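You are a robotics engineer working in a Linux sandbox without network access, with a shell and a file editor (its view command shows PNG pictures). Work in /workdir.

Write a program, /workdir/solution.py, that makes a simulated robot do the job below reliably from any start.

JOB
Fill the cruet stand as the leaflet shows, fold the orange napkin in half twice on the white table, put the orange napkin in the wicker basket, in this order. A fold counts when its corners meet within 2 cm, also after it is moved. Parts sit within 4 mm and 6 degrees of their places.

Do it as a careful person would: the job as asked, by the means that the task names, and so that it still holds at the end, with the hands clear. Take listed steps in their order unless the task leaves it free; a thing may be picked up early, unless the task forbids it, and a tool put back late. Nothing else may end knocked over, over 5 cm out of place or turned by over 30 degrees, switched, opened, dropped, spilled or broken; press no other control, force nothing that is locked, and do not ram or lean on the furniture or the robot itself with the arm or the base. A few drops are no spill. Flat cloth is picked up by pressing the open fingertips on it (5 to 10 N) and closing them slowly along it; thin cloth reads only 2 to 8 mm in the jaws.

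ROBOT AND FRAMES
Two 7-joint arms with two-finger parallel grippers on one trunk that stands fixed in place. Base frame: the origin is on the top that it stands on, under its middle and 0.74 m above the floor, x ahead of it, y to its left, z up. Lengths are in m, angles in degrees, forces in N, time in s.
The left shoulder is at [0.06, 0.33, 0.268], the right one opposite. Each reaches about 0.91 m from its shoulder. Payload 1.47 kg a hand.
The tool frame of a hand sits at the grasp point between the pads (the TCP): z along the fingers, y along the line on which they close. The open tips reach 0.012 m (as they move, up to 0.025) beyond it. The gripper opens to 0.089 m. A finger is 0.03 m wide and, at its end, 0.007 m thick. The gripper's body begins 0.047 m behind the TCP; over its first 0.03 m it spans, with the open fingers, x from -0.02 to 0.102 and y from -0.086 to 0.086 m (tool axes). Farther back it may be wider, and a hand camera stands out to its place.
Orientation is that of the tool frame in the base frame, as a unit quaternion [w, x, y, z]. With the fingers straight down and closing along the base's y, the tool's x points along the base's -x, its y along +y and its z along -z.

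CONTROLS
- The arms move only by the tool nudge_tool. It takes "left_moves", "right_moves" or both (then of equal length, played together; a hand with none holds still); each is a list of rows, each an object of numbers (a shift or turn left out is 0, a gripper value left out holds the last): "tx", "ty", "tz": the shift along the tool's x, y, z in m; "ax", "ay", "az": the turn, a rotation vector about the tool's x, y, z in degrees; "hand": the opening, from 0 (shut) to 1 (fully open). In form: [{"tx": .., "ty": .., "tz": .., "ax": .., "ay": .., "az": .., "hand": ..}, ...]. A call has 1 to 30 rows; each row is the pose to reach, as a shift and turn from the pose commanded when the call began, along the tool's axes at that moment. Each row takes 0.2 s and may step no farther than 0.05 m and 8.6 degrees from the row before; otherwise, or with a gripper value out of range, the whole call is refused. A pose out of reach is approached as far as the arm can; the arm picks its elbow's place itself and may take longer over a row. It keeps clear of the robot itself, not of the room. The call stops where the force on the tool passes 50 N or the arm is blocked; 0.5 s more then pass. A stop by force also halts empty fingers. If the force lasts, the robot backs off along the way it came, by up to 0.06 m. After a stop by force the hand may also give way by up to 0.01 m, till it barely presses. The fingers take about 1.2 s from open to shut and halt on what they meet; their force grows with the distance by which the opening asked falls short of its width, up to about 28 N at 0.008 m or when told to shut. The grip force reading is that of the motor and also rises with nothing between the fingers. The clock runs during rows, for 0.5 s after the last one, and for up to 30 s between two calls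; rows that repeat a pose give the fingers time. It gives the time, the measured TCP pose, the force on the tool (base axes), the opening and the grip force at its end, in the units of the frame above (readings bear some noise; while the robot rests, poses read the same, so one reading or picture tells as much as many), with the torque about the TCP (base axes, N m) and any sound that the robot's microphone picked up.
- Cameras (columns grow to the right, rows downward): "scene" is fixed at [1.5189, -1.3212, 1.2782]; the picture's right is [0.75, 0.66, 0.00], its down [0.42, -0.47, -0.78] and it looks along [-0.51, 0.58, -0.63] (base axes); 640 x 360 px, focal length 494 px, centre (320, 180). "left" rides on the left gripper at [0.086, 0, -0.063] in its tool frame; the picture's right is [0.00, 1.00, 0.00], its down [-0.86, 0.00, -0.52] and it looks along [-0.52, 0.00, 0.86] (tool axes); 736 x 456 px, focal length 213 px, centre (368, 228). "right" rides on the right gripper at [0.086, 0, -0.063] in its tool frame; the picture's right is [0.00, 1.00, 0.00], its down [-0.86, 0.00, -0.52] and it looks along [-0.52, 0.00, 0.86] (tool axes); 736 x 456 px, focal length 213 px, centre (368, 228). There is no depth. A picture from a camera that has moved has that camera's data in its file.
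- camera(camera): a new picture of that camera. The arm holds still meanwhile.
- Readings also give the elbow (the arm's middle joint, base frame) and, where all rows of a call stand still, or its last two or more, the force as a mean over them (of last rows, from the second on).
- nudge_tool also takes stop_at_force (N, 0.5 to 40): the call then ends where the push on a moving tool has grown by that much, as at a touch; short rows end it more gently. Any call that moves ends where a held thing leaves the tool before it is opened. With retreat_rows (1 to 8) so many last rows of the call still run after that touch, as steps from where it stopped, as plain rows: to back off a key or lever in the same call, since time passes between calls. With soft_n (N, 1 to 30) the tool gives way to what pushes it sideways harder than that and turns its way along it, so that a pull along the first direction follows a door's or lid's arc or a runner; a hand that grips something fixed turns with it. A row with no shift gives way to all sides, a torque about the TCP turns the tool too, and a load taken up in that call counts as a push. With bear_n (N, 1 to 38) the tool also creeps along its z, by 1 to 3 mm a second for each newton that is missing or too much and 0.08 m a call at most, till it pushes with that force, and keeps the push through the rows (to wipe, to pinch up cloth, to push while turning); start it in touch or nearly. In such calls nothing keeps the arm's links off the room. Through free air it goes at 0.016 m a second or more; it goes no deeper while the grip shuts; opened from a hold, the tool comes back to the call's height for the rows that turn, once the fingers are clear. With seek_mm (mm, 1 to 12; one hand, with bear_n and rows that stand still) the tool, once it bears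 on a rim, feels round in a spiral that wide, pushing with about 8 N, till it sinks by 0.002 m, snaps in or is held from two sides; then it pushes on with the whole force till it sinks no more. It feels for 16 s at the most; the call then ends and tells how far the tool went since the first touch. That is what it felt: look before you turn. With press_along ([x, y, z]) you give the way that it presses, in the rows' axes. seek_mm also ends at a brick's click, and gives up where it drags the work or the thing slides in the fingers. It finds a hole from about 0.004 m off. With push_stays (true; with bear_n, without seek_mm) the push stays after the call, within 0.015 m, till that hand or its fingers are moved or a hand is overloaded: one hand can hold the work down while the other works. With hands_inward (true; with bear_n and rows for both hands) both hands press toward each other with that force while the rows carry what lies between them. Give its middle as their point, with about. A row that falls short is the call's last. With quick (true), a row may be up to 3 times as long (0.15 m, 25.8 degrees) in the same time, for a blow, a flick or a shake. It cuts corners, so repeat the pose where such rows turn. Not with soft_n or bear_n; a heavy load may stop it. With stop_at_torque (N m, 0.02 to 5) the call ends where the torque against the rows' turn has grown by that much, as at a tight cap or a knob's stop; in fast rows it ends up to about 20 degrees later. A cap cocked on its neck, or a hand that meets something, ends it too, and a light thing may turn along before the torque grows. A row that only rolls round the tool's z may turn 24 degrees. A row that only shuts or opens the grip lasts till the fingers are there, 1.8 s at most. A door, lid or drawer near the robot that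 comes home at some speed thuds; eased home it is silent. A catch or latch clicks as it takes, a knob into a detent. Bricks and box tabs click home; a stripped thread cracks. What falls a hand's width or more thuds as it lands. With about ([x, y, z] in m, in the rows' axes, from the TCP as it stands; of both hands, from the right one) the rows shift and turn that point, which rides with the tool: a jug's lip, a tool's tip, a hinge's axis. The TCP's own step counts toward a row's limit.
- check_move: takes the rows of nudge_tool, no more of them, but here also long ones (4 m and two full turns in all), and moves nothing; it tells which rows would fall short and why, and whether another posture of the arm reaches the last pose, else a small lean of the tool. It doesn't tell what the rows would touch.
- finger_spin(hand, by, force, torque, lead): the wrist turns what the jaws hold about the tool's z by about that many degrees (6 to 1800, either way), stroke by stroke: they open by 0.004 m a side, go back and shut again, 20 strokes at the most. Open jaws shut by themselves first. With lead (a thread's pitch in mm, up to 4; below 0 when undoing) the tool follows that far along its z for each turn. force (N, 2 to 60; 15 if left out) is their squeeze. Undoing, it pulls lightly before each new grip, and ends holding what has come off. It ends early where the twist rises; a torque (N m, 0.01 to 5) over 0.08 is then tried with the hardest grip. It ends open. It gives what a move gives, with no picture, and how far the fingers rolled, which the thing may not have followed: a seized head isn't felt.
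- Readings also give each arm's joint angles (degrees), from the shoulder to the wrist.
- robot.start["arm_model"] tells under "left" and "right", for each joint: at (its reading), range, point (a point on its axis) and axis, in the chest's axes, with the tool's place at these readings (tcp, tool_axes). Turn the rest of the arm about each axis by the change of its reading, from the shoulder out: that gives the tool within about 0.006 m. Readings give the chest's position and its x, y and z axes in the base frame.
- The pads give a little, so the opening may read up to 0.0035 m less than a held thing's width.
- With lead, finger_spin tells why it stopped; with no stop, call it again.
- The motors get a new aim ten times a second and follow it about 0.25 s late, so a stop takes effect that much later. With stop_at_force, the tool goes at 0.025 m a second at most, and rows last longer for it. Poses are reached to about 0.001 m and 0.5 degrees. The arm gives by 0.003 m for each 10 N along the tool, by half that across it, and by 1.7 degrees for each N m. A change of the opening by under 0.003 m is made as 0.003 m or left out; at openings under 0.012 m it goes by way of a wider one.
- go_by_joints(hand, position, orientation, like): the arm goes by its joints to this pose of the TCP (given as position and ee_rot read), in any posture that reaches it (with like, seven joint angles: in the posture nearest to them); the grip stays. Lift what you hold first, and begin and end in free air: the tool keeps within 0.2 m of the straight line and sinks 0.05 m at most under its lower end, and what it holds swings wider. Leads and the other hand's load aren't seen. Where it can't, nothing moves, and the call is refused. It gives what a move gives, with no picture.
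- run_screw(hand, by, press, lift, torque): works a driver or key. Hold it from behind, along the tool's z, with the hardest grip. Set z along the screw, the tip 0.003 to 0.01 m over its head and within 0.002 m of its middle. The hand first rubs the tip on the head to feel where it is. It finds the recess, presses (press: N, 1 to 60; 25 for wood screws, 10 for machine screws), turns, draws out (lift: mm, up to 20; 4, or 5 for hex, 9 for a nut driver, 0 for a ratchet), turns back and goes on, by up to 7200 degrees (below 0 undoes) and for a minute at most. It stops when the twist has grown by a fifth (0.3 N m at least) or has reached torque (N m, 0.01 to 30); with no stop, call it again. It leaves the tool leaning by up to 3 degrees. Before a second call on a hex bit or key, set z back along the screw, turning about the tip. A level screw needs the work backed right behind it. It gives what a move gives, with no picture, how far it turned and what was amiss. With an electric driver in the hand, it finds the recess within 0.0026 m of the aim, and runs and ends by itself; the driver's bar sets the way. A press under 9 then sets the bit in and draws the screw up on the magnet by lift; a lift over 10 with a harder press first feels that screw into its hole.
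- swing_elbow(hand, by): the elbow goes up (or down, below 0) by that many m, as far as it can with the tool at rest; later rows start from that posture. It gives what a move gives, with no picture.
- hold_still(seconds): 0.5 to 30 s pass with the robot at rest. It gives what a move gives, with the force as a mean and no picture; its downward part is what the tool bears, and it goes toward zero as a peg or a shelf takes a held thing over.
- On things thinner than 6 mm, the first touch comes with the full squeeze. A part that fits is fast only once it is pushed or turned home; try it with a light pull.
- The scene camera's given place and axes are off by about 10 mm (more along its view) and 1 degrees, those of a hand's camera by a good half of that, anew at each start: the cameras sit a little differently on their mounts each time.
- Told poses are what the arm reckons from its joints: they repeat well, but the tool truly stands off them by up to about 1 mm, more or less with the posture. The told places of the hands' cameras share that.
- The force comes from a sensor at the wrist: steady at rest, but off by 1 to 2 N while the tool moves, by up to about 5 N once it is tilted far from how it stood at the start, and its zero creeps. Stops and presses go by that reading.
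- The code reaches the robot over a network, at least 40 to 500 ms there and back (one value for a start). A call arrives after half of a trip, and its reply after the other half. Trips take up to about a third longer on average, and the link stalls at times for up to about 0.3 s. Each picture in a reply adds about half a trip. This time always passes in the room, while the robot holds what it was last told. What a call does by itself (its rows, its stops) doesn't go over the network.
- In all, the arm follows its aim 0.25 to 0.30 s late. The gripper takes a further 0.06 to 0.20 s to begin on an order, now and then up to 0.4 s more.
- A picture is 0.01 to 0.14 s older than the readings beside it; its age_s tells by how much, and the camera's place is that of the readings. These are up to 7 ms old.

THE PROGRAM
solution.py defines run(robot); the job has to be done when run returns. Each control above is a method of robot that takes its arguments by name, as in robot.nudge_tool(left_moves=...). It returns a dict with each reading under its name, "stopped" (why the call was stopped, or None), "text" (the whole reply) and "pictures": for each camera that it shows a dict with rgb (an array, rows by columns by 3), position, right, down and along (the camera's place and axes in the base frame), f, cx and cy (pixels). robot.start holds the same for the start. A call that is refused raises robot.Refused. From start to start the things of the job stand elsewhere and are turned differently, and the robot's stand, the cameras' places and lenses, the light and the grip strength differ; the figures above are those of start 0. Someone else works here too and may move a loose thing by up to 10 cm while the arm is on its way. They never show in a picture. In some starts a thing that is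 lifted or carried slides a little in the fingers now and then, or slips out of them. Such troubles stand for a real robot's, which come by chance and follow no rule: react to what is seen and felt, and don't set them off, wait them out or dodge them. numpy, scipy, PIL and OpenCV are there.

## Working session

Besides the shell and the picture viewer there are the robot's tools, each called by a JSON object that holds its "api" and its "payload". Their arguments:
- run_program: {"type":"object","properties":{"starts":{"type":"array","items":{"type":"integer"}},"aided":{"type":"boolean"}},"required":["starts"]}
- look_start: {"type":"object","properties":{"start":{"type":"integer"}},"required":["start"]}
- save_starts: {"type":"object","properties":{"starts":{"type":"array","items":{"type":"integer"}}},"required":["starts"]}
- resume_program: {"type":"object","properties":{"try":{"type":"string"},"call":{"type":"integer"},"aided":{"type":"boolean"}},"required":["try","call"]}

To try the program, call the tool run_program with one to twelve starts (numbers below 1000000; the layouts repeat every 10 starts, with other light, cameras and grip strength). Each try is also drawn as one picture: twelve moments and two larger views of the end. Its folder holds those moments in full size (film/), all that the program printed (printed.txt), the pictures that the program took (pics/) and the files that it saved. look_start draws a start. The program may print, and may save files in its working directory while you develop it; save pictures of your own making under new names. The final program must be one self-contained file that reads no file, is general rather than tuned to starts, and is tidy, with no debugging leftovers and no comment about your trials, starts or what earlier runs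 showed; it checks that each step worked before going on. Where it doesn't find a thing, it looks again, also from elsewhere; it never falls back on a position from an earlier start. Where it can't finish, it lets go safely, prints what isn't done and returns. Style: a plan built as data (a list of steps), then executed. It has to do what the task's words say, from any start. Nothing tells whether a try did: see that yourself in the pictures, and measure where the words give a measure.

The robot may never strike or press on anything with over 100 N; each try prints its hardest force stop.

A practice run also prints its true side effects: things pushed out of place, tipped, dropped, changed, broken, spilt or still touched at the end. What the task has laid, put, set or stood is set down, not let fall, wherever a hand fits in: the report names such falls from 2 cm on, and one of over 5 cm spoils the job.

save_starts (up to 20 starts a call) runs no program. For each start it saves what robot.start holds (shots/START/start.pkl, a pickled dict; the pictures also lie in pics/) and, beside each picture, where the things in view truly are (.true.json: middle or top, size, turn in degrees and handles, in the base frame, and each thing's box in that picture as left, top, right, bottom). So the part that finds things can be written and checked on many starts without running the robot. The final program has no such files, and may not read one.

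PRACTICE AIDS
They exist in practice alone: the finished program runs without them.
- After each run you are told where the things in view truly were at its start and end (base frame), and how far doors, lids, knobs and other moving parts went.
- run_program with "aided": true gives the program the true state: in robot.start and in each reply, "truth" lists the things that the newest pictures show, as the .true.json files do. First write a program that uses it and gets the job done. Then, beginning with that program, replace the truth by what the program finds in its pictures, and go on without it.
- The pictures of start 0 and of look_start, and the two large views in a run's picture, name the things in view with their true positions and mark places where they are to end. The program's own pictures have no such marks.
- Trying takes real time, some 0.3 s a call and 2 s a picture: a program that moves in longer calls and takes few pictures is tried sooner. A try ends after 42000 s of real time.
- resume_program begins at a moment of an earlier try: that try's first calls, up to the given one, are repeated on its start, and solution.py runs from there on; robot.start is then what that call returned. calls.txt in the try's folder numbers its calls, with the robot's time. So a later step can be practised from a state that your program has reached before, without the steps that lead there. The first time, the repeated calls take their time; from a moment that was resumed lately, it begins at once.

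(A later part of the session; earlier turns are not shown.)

{"api": "run_program", "payload": {"starts": [120,121,122,123,124,125,126,127,128,129], "aided": false}}

```text
start 120: the program ran to its end; ended at 605 s after 320 calls; force stops 0; side effects: none; picture: runs/094_start120/film.png
truly, at the start (base frame, m): cruet stand middle [0.485, -0.145, 0.082], turned 90.0 degrees; table oil bottle middle [0.676, -0.338, 0.068], turned 81.0 degrees; green sauce bottle middle [0.765, -0.353, 0.068], turned 81.0 degrees; table vinegar bottle middle [0.587, -0.323, 0.068], turned 81.0 degrees; table salt shaker middle [0.629, -0.406, 0.037], turned 81.0 degrees; table pepper shaker middle [0.767, -0.429, 0.037], turned 81.0 degrees; table paprika shaker middle [0.56, -0.394, 0.037], turned 81.0 degrees; toothpick holder middle [0.698, -0.418, 0.037], turned 81.0 degrees; orange napkin middle [0.663, 0.375, 0.0], its own corners [[0.838, 0.196, 0.001], [0.839, 0.54, 0.001], [0.497, 0.547, 0.001], [0.496, 0.203, 0.001]], 100% lying open; white table top [0.39, -0.025, 0.0], turned 90.0 degrees; wicker basket inside top [0.7, 0.006, 0.004], turned 94.0 degrees; cruet leaflet middle [0.229, -0.368, 0.133], turned 86.0 degrees
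truly, at the end (base frame, m): cruet stand middle [0.485, -0.145, 0.082], turned 90.0 degrees; table oil bottle middle [0.461, -0.217, 0.078], turned 81.0 degrees; green sauce bottle middle [0.461, -0.145, 0.078], turned 82.0 degrees; table vinegar bottle middle [0.461, -0.073, 0.078], turned 80.0 degrees; table salt shaker middle [0.527, -0.23, 0.047], turned 88.0 degrees; table pepper shaker middle [0.527, -0.174, 0.047], turned 81.0 degrees; table paprika shaker middle [0.527, -0.117, 0.047], turned 87.0 degrees; toothpick holder middle [0.528, -0.062, 0.047], turned 88.0 degrees; orange napkin middle [0.68, -0.007, 0.008], its own corners [[0.742, 0.086, 0.007], [0.742, 0.092, 0.005], [0.745, 0.089, 0.006], [0.738, 0.087, 0.007]], 26% lying open; white table top [0.39, -0.025, 0.0], turned 90.0 degrees; wicker basket inside top [0.7, 0.006, 0.004], turned 94.0 degrees; wicker basket middle [0.7, 0.006, 0.019], turned 94.0 degrees; cruet leaflet middle [0.229, -0.368, 0.133], turned 86.0 degrees; brown cruet tray middle [0.671, -0.37, 0.006], turned 81.0 degrees
truly, parts that move: burger press plunger slides from 0 (shut) to 85 (open) mm: -0 at the start, -0 to -0 on the way, -0 at the end; salad spinner basket turns from 0 (shut) to 360 (open) degrees: -0 at the start, -0 to -0 on the way, -0 at the end; salad spinner lid turns from 0 (shut) to 105 (open) degrees: -0 at the start, -0 to -0 on the way, -0 at the end
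The stand is filled, and the napkin lies folded in the basket.

start 121: the program ran to its end; ended at 518 s after 287 calls; force stops 0; side effects: none; picture: runs/094_start121/film.png
truly, at the start (base frame, m): cruet stand middle [0.485, -0.045, 0.082], turned 90.0 degrees; table oil bottle middle [0.684, -0.261, 0.068], turned 88.0 degrees; green sauce bottle middle [0.774, -0.265, 0.068], turned 88.0 degrees; table vinegar bottle middle [0.594, -0.257, 0.068], turned 88.0 degrees; table salt shaker middle [0.646, -0.334, 0.037], turned 88.0 degrees; table pepper shaker middle [0.786, -0.34, 0.037], turned 88.0 degrees; table paprika shaker middle [0.576, -0.331, 0.037], turned 88.0 degrees; toothpick holder middle [0.716, -0.337, 0.037], turned 88.0 degrees; orange napkin middle [0.612, 0.437, 0.0], its own corners [[0.8, 0.272, 0.001], [0.774, 0.615, 0.001], [0.433, 0.595, 0.001], [0.459, 0.253, 0.001]], 100% lying open; white table top [0.39, 0.075, 0.0], turned 90.0 degrees; wicker basket inside top [0.693, 0.088, 0.004], turned 91.0 degrees; cruet leaflet middle [0.27, -0.297, 0.133], turned 90.0 degrees
truly, at the end (base frame, m): cruet stand middle [0.485, -0.045, 0.082], turned 90.0 degrees; table oil bottle middle [0.46, -0.116, 0.078], turned 81.0 degrees; green sauce bottle middle [0.46, -0.045, 0.078], turned 82.0 degrees; table vinegar bottle middle [0.462, 0.028, 0.078], turned 81.0 degrees; table salt shaker middle [0.526, -0.129, 0.047], turned 88.0 degrees; table pepper shaker middle [0.526, -0.073, 0.047], turned 80.0 degrees; table paprika shaker middle [0.527, -0.017, 0.047], turned 87.0 degrees; toothpick holder middle [0.528, 0.039, 0.047], turned 88.0 degrees; orange napkin middle [0.687, 0.072, 0.008], its own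 corners [[0.774, 0.145, 0.007], [0.768, 0.151, 0.005], [0.773, 0.15, 0.007], [0.766, 0.148, 0.007]], 26% lying open; white table top [0.39, 0.075, 0.0], turned 90.0 degrees; wicker basket inside top [0.693, 0.087, 0.004], turned 91.0 degrees; wicker basket middle [0.693, 0.087, 0.019], turned 91.0 degrees; cruet leaflet middle [0.27, -0.297, 0.133], turned 90.0 degrees; brown cruet tray middle [0.682, -0.294, 0.006], turned 88.0 degrees
truly, parts that move: burger press plunger slides from 0 (shut) to 85 (open) mm: -0 at the start, -0 to -0 on the way, -0 at the end; salad spinner lid turns from 0 (shut) to 105 (open) degrees: -0 at the start, -0 to -0 on the way, -0 at the end; salad spinner basket turns from 0 (shut) to 360 (open) degrees: -0 at the start, -0 to -0 on the way, -0 at the end; salad spinner crank turns from 0 (shut) to 360 (open) degrees: -0 at the start, -0 to -0 on the way, -0 at the end
The stand is filled, and the napkin lies folded in the basket.

start 122: the program ran to its end; ended at 592 s after 295 calls; force stops 0; side effects: none; picture: runs/094_start122/film.png
truly, at the start (base frame, m): cruet stand middle [0.485, -0.249, 0.082], turned 91.0 degrees; table oil bottle middle [0.639, -0.441, 0.068], turned 93.0 degrees; green sauce bottle middle [0.729, -0.436, 0.068], turned 93.0 degrees; table vinegar bottle middle [0.549, -0.446, 0.068], turned 93.0 degrees; table salt shaker middle [0.608, -0.518, 0.037], turned 93.0 degrees; table pepper shaker middle [0.748, -0.51, 0.037], turned 93.0 degrees; table paprika shaker middle [0.538, -0.521, 0.037], turned 93.0 degrees; toothpick holder middle [0.678, -0.514, 0.037], turned 93.0 degrees; orange napkin middle [0.619, 0.246, 0.0], its own corners [[0.805, 0.078,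 0.001], [0.784, 0.421, 0.001], [0.442, 0.407, 0.001], [0.463, 0.064, 0.001]], 100% lying open; white table top [0.39, -0.125, 0.0], turned 90.0 degrees; wicker basket inside top [0.699, -0.117, 0.004], turned 88.0 degrees; cruet leaflet middle [0.239, -0.46, 0.133], turned 93.0 degrees; wicker basket middle [0.699, -0.117, 0.019], turned 88.0 degrees
truly, at the end (base frame, m): cruet stand middle [0.485, -0.249, 0.082], turned 91.0 degrees; table oil bottle middle [0.462, -0.322, 0.078], turned 103.0 degrees; green sauce bottle middle [0.461, -0.25, 0.078], turned 102.0 degrees; table vinegar bottle middle [0.46, -0.177, 0.078], turned 106.0 degrees; table salt shaker middle [0.527, -0.334, 0.047], turned 112.0 degrees; table pepper shaker middle [0.527, -0.278, 0.047], turned 108.0 degrees; table paprika shaker middle [0.526, -0.221, 0.047], turned 116.0 degrees; toothpick holder middle [0.527, -0.165, 0.047], turned 110.0 degrees; orange napkin middle [0.684, -0.144, 0.009], its own corners [[0.775, -0.083, 0.007], [0.762, -0.059, 0.005], [0.774, -0.067, 0.006], [0.774, -0.078, 0.006]], 26% lying open; white table top [0.39, -0.125, 0.0], turned 90.0 degrees; wicker basket inside top [0.699, -0.117, 0.004], turned 88.0 degrees; wicker basket middle [0.699, -0.117, 0.019], turned 88.0 degrees; brown cruet tray middle [0.641, -0.474, 0.006], turned 93.0 degrees; cruet leaflet middle [0.239, -0.46, 0.133], turned 92.0 degrees
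truly, parts that move: burger press plunger slides from 0 (shut) to 85 (open) mm: -0 at the start, -0 to -0 on the way, -0 at the end; salad spinner basket turns from 0 (shut) to 360 (open) degrees: -0 at the start, -0 to -0 on the way, -0 at the end; salad spinner lid turns from 0 (shut) to 105 (open) degrees: -0 at the start, -0 to -0 on the way, -0 at the end; salad spinner crank turns from 0 (shut) to 360 (open) degrees: -0 at the start, -0 to -0 on the way, -0 at the end
The stand is filled, and the napkin lies folded in the basket.

start 123: the program ran to its end; ended at 495 s after 281 calls; force stops 0; side effects: none; picture: runs/094_start123/film.png
truly, at the start (base frame, m): cruet stand middle [0.466, 0.052, 0.082], turned 91.0 degrees; table oil bottle middle [0.665, -0.168, 0.068], turned 87.0 degrees; green sauce bottle middle [0.755, -0.174, 0.068], turned 87.0 degrees; table vinegar bottle middle [0.575, -0.163, 0.068], turned 87.0 degrees; table salt shaker middle [0.626, -0.241, 0.037], turned 87.0 degrees; table pepper shaker middle [0.766, -0.249, 0.037], turned 87.0 degrees; table paprika shaker middle [0.556, -0.237, 0.037], turned 87.0 degrees; toothpick holder middle [0.696, -0.245, 0.037], turned 87.0 degrees; orange napkin middle [0.645, 0.561, 0.0], its own corners [[0.838, 0.402, 0.001], [0.802, 0.743, 0.001], [0.461, 0.714, 0.001], [0.497, 0.372, 0.001]], 100% lying open; white table top [0.39, 0.175, 0.0], turned 90.0 degrees; wicker basket inside top [0.71, 0.126, 0.004], turned 93.0 degrees
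truly, at the end (base frame, m): cruet stand middle [0.467, 0.053, 0.082], turned 91.0 degrees; table oil bottle middle [0.444, -0.02, 0.078], turned 72.0 degrees; green sauce bottle middle [0.444, 0.052, 0.078], turned 75.0 degrees; table vinegar bottle middle [0.442, 0.124, 0.078], turned 69.0 degrees; table salt shaker middle [0.509, -0.031, 0.047], turned 78.0 degrees; table pepper shaker middle [0.51, 0.026, 0.047], turned 81.0 degrees; table paprika shaker middle [0.509, 0.081, 0.047], turned 76.0 degrees; toothpick holder middle [0.509, 0.137, 0.047], turned 79.0 degrees; orange napkin middle [0.695, 0.127, 0.008], its own corners [[0.759, 0.211, 0.008], [0.753, 0.223, 0.005], [0.761, 0.226, 0.005], [0.752, 0.228, 0.007]], 27% lying open; white table top [0.39, 0.175, 0.0], turned 90.0 degrees; wicker basket inside top [0.71, 0.126, 0.004], turned 93.0 degrees; wicker basket middle [0.71, 0.126, 0.019], turned 93.0 degrees; cruet leaflet middle [0.258, -0.163, 0.133], turned 97.0 degrees; brown cruet tray middle [0.663, -0.201, 0.006], turned 87.0 degrees
truly, parts that move: burger press plunger slides from 0 (shut) to 85 (open) mm: -0 at the start, -0 to -0 on the way, -0 at the end; salad spinner basket turns from 0 (shut) to 360 (open) degrees: -0 at the start, -0 to -0 on the way, -0 at the end; salad spinner lid turns from 0 (shut) to 105 (open) degrees: -0 at the start, -0 to -0 on the way, -0 at the end
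The stand is filled, and the napkin lies folded in the basket.

start 124: the program ran to its end; ended at 598 s after 278 calls; force stops 0; side effects: none; picture: runs/094_start124/film.png
truly, at the start (base frame, m): cruet stand middle [0.485, 0.005, 0.082], turned 90.0 degrees; table oil bottle middle [0.636, -0.18, 0.068], turned 98.0 degrees; green sauce bottle middle [0.725, -0.168, 0.068], turned 98.0 degrees; table vinegar bottle middle [0.547, -0.192, 0.068], turned 98.0 degrees; table salt shaker middle [0.611, -0.259, 0.037], turned 98.0 degrees; table pepper shaker middle [0.75, -0.241, 0.037], turned 98.0 degrees; table paprika shaker middle [0.542, -0.268, 0.037], turned 98.0 degrees; toothpick holder middle [0.68, -0.25, 0.037], turned 98.0 degrees; orange napkin middle [0.647, 0.527, 0.0], its own corners [[0.813, 0.34, 0.001], [0.83, 0.683, 0.001], [0.489, 0.707, 0.001], [0.472, 0.364, 0.001]], 100% lying open; white table top [0.39, 0.125, 0.0], turned 90.0 degrees; wicker basket inside top [0.699, 0.159, 0.004], turned 95.0 degrees; cruet leaflet middle [0.252, -0.215, 0.133], turned 87.0 degrees; brown cruet tray middle [0.64, -0.213, 0.006], turned 98.0 degrees
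truly, at the end (base frame, m): cruet stand middle [0.485, 0.005, 0.082], turned 90.0 degrees; table oil bottle middle [0.462, -0.066, 0.078], turned 83.0 degrees; green sauce bottle middle [0.461, 0.006, 0.078], turned 84.0 degrees; table vinegar bottle middle [0.461, 0.077, 0.078], turned 82.0 degrees; table salt shaker middle [0.527, -0.078, 0.047], turned 91.0 degrees; table pepper shaker middle [0.527, -0.022, 0.047], turned 90.0 degrees; table paprika shaker middle [0.528, 0.033, 0.047], turned 86.0 degrees; toothpick holder middle [0.527, 0.09, 0.047], turned 90.0 degrees; orange napkin middle [0.688, 0.146, 0.008], its own corners [[0.755, 0.232, 0.007], [0.759, 0.238, 0.005], [0.763, 0.237, 0.006], [0.753, 0.235, 0.007]], 26% lying open; white table top [0.39, 0.125, 0.0], turned 90.0 degrees; wicker basket inside top [0.699, 0.159, 0.004], turned 95.0 degrees; wicker basket middle [0.699, 0.159, 0.019], turned 95.0 degrees; cruet leaflet middle [0.252, -0.215, 0.133], turned 87.0 degrees; brown cruet tray middle [0.64, -0.213, 0.006], turned 98.0 degrees
truly, parts that move: burger press plunger slides from 0 (shut) to 85 (open) mm: -0 at the start, -0 to -0 on the way, -0 at the end; salad spinner basket turns from 0 (shut) to 360 (open) degrees: -0 at the start, -0 to -0 on the way, -0 at the end; salad spinner lid turns from 0 (shut) to 105 (open) degrees: -0 at the start, -0 to -0 on the way, -0 at the end
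The stand is filled, and the napkin lies folded in the basket.

start 125: the program ran to its end; ended at 472 s after 266 calls; force stops 0; side effects: none; picture: runs/094_start125/film.png
truly, at the start (base frame, m): cruet stand middle [0.485, -0.095, 0.082], turned 90.0 degrees; table oil bottle middle [0.651, -0.292, 0.068], turned 80.0 degrees; green sauce bottle middle [0.739, -0.307, 0.068], turned 80.0 degrees; table vinegar bottle middle [0.562, -0.276, 0.068], turned 80.0 degrees; table salt shaker middle [0.603, -0.36, 0.037], turned 80.0 degrees; table pepper shaker middle [0.741, -0.384, 0.037], turned 80.0 degrees; table paprika shaker middle [0.534, -0.348, 0.037], turned 80.0 degrees; toothpick holder middle [0.672, -0.372, 0.037], turned 80.0 degrees; orange napkin middle [0.665, 0.389, 0.0], its own corners [[0.834, 0.204, 0.001], [0.846, 0.547, 0.001], [0.505, 0.567, 0.001], [0.492, 0.223, 0.001]], 100% lying open; white table top [0.39, 0.025, 0.0], turned 90.0 degrees; wicker basket inside top [0.706, -0.007, 0.004], turned 98.0 degrees; cruet leaflet middle [0.249, -0.325, 0.133], turned 100.0 degrees
truly, at the end (base frame, m): cruet stand middle [0.485, -0.095, 0.082], turned 90.0 degrees; table oil bottle middle [0.461, -0.167, 0.078], turned 77.0 degrees; green sauce bottle middle [0.462, -0.095, 0.078], turned 78.0 degrees; table vinegar bottle middle [0.461, -0.022, 0.078], turned 73.0 degrees; table salt shaker middle [0.527, -0.18, 0.047], turned 84.0 degrees; table pepper shaker middle [0.527, -0.123, 0.047], turned 85.0 degrees; table paprika shaker middle [0.527, -0.067, 0.047], turned 83.0 degrees; toothpick holder middle [0.528, -0.011, 0.047], turned 84.0 degrees; orange napkin middle [0.695, -0.016, 0.008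], its own corners [[0.763, 0.072, 0.008], [0.758, 0.077, 0.005], [0.762, 0.078, 0.006], [0.757, 0.083, 0.006]], 27% lying open; white table top [0.39, 0.025, 0.0], turned 90.0 degrees; wicker basket inside top [0.706, -0.01, 0.004], turned 98.0 degrees; wicker basket middle [0.706, -0.01, 0.019], turned 98.0 degrees; cruet leaflet middle [0.249, -0.325, 0.133], turned 100.0 degrees; brown cruet tray middle [0.645, -0.325, 0.006], turned 80.0 degrees
truly, parts that move: burger press plunger slides from 0 (shut) to 85 (open) mm: -0 at the start, -0 to -0 on the way, -0 at the end; salad spinner basket turns from 0 (shut) to 360 (open) degrees: -0 at the start, -0 to -0 on the way, -0 at the end; salad spinner lid turns from 0 (shut) to 105 (open) degrees: -0 at the start, -0 to -0 on the way, -0 at the end
The stand is filled, and the napkin lies folded in the basket.

start 126: the program ran to its end; ended at 476 s after 277 calls; force stops 0; side effects: none; picture: runs/094_start126/film.png
truly, at the start (base frame, m): cruet stand middle [0.485, -0.145, 0.082], turned 90.0 degrees; table oil bottle middle [0.662, -0.338, 0.068], turned 80.0 degrees; green sauce bottle middle [0.75, -0.353, 0.068], turned 80.0 degrees; table vinegar bottle middle [0.573, -0.323, 0.068], turned 80.0 degrees; table salt shaker middle [0.615, -0.406, 0.037], turned 80.0 degrees; table pepper shaker middle [0.753, -0.429, 0.037], turned 80.0 degrees; table paprika shaker middle [0.546, -0.395, 0.037], turned 80.0 degrees; toothpick holder middle [0.684, -0.418, 0.037], turned 80.0 degrees; orange napkin middle [0.582, 0.348, 0.0], its own corners [[0.793, 0.213, 0.001], [0.716, 0.548, 0.001], [0.381, 0.478, 0.001], [0.458, 0.143, 0.001]], 100% lying open; white table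 top [0.39, -0.025, 0.0], turned 90.0 degrees; wicker basket inside top [0.693, -0.042, 0.004], turned 92.0 degrees; cruet leaflet middle [0.254, -0.394, 0.133], turned 90.0 degrees
truly, at the end (base frame, m): cruet stand middle [0.485, -0.145, 0.082], turned 90.0 degrees; table oil bottle middle [0.461, -0.217, 0.078], turned 81.0 degrees; green sauce bottle middle [0.461, -0.144, 0.078], turned 82.0 degrees; table vinegar bottle middle [0.46, -0.073, 0.078], turned 79.0 degrees; table salt shaker middle [0.527, -0.228, 0.047], turned 88.0 degrees; table pepper shaker middle [0.526, -0.174, 0.047], turned 89.0 degrees; table paprika shaker middle [0.527, -0.117, 0.047], turned 88.0 degrees; toothpick holder middle [0.527, -0.062, 0.047], turned 89.0 degrees; orange napkin middle [0.691, -0.058, 0.008], its own corners [[0.782, 0.016, 0.007], [0.773, 0.019, 0.005], [0.776, 0.02, 0.006], [0.769, 0.02, 0.007]], 27% lying open; white table top [0.39, -0.025, 0.0], turned 90.0 degrees; wicker basket inside top [0.693, -0.042, 0.004], turned 92.0 degrees; wicker basket middle [0.693, -0.042, 0.019], turned 92.0 degrees; cruet leaflet middle [0.254, -0.394, 0.133], turned 90.0 degrees; brown cruet tray middle [0.656, -0.371, 0.006], turned 80.0 degrees
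truly, parts that move: burger press plunger slides from 0 (shut) to 85 (open) mm: -0 at the start, -0 to -0 on the way, -0 at the end; salad spinner basket turns from 0 (shut) to 360 (open) degrees: -0 at the start, -0 to -0 on the way, -0 at the end; salad spinner lid turns from 0 (shut) to 105 (open) degrees: -0 at the start, -0 to -0 on the way, -0 at the end
The stand is filled, and the napkin lies folded in the basket.

start 127: the program ran to its end; ended at 534 s after 291 calls; force stops 0; side effects: none; picture: runs/094_start127/film.png
truly, at the start (base frame, m): cruet stand middle [0.485, -0.145, 0.082], turned 90.0 degrees; table oil bottle middle [0.654, -0.334, 0.068], turned 94.0 degrees; green sauce bottle middle [0.744, -0.328, 0.068], turned 94.0 degrees; table vinegar bottle middle [0.565, -0.341, 0.068], turned 94.0 degrees; table salt shaker middle [0.625, -0.412, 0.037], turned 94.0 degrees; table pepper shaker middle [0.764, -0.402, 0.037], turned 94.0 degrees; table paprika shaker middle [0.555, -0.416, 0.037], turned 94.0 degrees; toothpick holder middle [0.694, -0.407, 0.037], turned 94.0 degrees; orange napkin middle [0.653, 0.349, 0.0], its own corners [[0.836, 0.179, 0.001], [0.821, 0.522, 0.001], [0.479, 0.513, 0.001], [0.494, 0.17, 0.001]], 100% lying open; white table top [0.39, -0.025, 0.0], turned 90.0 degrees; wicker basket inside top [0.694, -0.009, 0.004], turned 88.0 degrees; cruet leaflet middle [0.227, -0.361, 0.133], turned 92.0 degrees
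truly, at the end (base frame, m): cruet stand middle [0.486, -0.144, 0.082], turned 90.0 degrees; table oil bottle middle [0.462, -0.216, 0.078], turned 96.0 degrees; green sauce bottle middle [0.462, -0.145, 0.078], turned 94.0 degrees; table vinegar bottle middle [0.462, -0.072, 0.078], turned 95.0 degrees; table salt shaker middle [0.528, -0.229, 0.047], turned 102.0 degrees; table pepper shaker middle [0.527, -0.173, 0.047], turned 99.0 degrees; table paprika shaker middle [0.527, -0.116, 0.047], turned 103.0 degrees; toothpick holder middle [0.528, -0.061, 0.047], turned 102.0 degrees; orange napkin middle [0.669, -0.009, 0.009], its own corners [[0.738, 0.076, 0.007], [0.728, 0.087, 0.005], [0.733, 0.086, 0.005], [0.73, 0.092, 0.006]], 26% lying open; white table top [0.39, -0.025, 0.0], turned 90.0 degrees; wicker basket inside top [0.694, -0.009, 0.004], turned 88.0 degrees; wicker basket middle [0.694, -0.009, 0.019], turned 88.0 degrees; brown cruet tray middle [0.657, -0.367, 0.006], turned 94.0 degrees; cruet leaflet middle [0.227, -0.361, 0.133], turned 92.0 degrees
truly, parts that move: burger press plunger slides from 0 (shut) to 85 (open) mm: -0 at the start, -0 to -0 on the way, -0 at the end; salad spinner basket turns from 0 (shut) to 360 (open) degrees: -0 at the start, -0 to -0 on the way, -0 at the end; salad spinner lid turns from 0 (shut) to 105 (open) degrees: -0 at the start, -0 to -0 on the way, -0 at the end
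The stand is filled, and the napkin lies folded in the basket.

start 128: the program ran to its end; ended at 487 s after 285 calls; force stops 0; side effects: none; picture: runs/094_start128/film.png
truly, at the start (base frame, m): cruet stand middle [0.472, -0.242, 0.082], turned 89.0 degrees; table oil bottle middle [0.676, -0.435, 0.068], turned 96.0 degrees; green sauce bottle middle [0.765, -0.425, 0.068], turned 96.0 degrees; table vinegar bottle middle [0.586, -0.445, 0.068], turned 96.0 degrees; table salt shaker middle [0.649, -0.514, 0.037], turned 96.0 degrees; table pepper shaker middle [0.788, -0.498, 0.037], turned 96.0 degrees; table paprika shaker middle [0.58, -0.521, 0.037], turned 96.0 degrees; toothpick holder middle [0.719, -0.506, 0.037], turned 96.0 degrees; orange napkin middle [0.638, 0.286, 0.0], its own corners [[0.808, 0.102, 0.001], [0.818, 0.445, 0.001], [0.477, 0.463, 0.001], [0.466, 0.119, 0.001]], 100% lying open; white table top [0.39, -0.125, 0.0], turned 90.0 degrees; wicker basket inside top [0.697, -0.11, 0.004], turned 100.0 degrees; cruet leaflet middle [0.269, -0.472, 0.133], turned 95.0 degrees
truly, at the end (base frame, m): cruet stand middle [0.472, -0.242, 0.082], turned 89.0 degrees; table oil bottle middle [0.446, -0.312, 0.078], turned 105.0 degrees; green sauce bottle middle [0.448, -0.242, 0.078], turned 102.0 degrees; table vinegar bottle middle [0.449, -0.169, 0.078], turned 107.0 degrees; table salt shaker middle [0.512, -0.327, 0.047], turned 113.0 degrees; table pepper shaker middle [0.513, -0.271, 0.047], turned 104.0 degrees; table paprika shaker middle [0.514, -0.215, 0.047], turned 116.0 degrees; toothpick holder middle [0.516, -0.159, 0.047], turned 110.0 degrees; orange napkin middle [0.69, -0.118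, 0.008], its own corners [[0.759, -0.023, 0.007], [0.744, -0.025, 0.005], [0.75, -0.022, 0.006], [0.749, -0.018, 0.007]], 27% lying open; wicker basket inside top [0.697, -0.11, 0.004], turned 100.0 degrees; wicker basket middle [0.697, -0.11, 0.019], turned 100.0 degrees; cruet leaflet middle [0.269, -0.472, 0.133], turned 95.0 degrees; brown cruet tray middle [0.679, -0.468, 0.006], turned 96.0 degrees
truly, parts that move: burger press plunger slides from 0 (shut) to 85 (open) mm: -0 at the start, -0 to -0 on the way, -0 at the end; salad spinner lid turns from 0 (shut) to 105 (open) degrees: -0 at the start, -0 to -0 on the way, -0 at the end; salad spinner basket turns from 0 (shut) to 360 (open) degrees: -0 at the start, -0 to -0 on the way, -0 at the end
The stand is filled, and the napkin lies folded in the basket.

start 129: the program ran to its end; ended at 546 s after 300 calls; force stops 0; side effects: none; picture: runs/094_start129/film.png
truly, at the start (base frame, m): cruet stand middle [0.464, -0.236, 0.082], turned 92.0 degrees; table oil bottle middle [0.669, -0.44, 0.068], turned 94.0 degrees; green sauce bottle middle [0.759, -0.433, 0.068], turned 94.0 degrees; table vinegar bottle middle [0.579, -0.446, 0.068], turned 94.0 degrees; table salt shaker middle [0.639, -0.517, 0.037], turned 94.0 degrees; table pepper shaker middle [0.779, -0.507, 0.037], turned 94.0 degrees; table paprika shaker middle [0.57, -0.522, 0.037], turned 94.0 degrees; toothpick holder middle [0.709, -0.512, 0.037], turned 94.0 degrees; orange napkin middle [0.611, 0.243, 0.0], its own corners [[0.772, 0.051, 0.001], [0.798, 0.394, 0.001], [0.458, 0.427, 0.001], [0.432, 0.084, 0.001]], 100% lying open; white table top [0.39, -0.125, 0.0], turned 90.0 degrees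; wicker basket inside top [0.706, -0.089, 0.004], turned 88.0 degrees; cruet leaflet middle [0.261, -0.465, 0.133], turned 93.0 degrees
truly, at the end (base frame, m): cruet stand middle [0.464, -0.236, 0.082], turned 92.0 degrees; table oil bottle middle [0.443, -0.308, 0.078], turned 103.0 degrees; green sauce bottle middle [0.44, -0.237, 0.078], turned 104.0 degrees; table vinegar bottle middle [0.438, -0.165, 0.078], turned 108.0 degrees; table salt shaker middle [0.509, -0.318, 0.047], turned 114.0 degrees; table pepper shaker middle [0.508, -0.263, 0.047], turned 106.0 degrees; table paprika shaker middle [0.506, -0.206, 0.047], turned 117.0 degrees; toothpick holder middle [0.505, -0.15, 0.047], turned 112.0 degrees; orange napkin middle [0.699, -0.102, 0.008], its own corners [[0.79, -0.029, 0.008], [0.779, -0.024, 0.005], [0.784, -0.024, 0.006], [0.779, -0.023, 0.007]], 27% lying open; wicker basket inside top [0.706, -0.089, 0.004], turned 88.0 degrees; wicker basket middle [0.706, -0.089, 0.019], turned 88.0 degrees; cruet leaflet middle [0.261, -0.465, 0.133], turned 93.0 degrees; brown cruet tray middle [0.671, -0.473, 0.006], turned 94.0 degrees
truly, parts that move: burger press plunger slides from 0 (shut) to 85 (open) mm: -0 at the start, -0 to -0 on the way, -0 at the end; salad spinner lid turns from 0 (shut) to 105 (open) degrees: -0 at the start, -0 to -0 on the way, -0 at the end; salad spinner basket turns from 0 (shut) to 360 (open) degrees: -0 at the start, -0 to -0 on the way, -0 at the end; salad spinner crank turns from 0 (shut) to 360 (open) degrees: -0 at the start, -0 to -0 on the way, -0 at the end
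The stand is filled, and the napkin lies folded in the basket.
```

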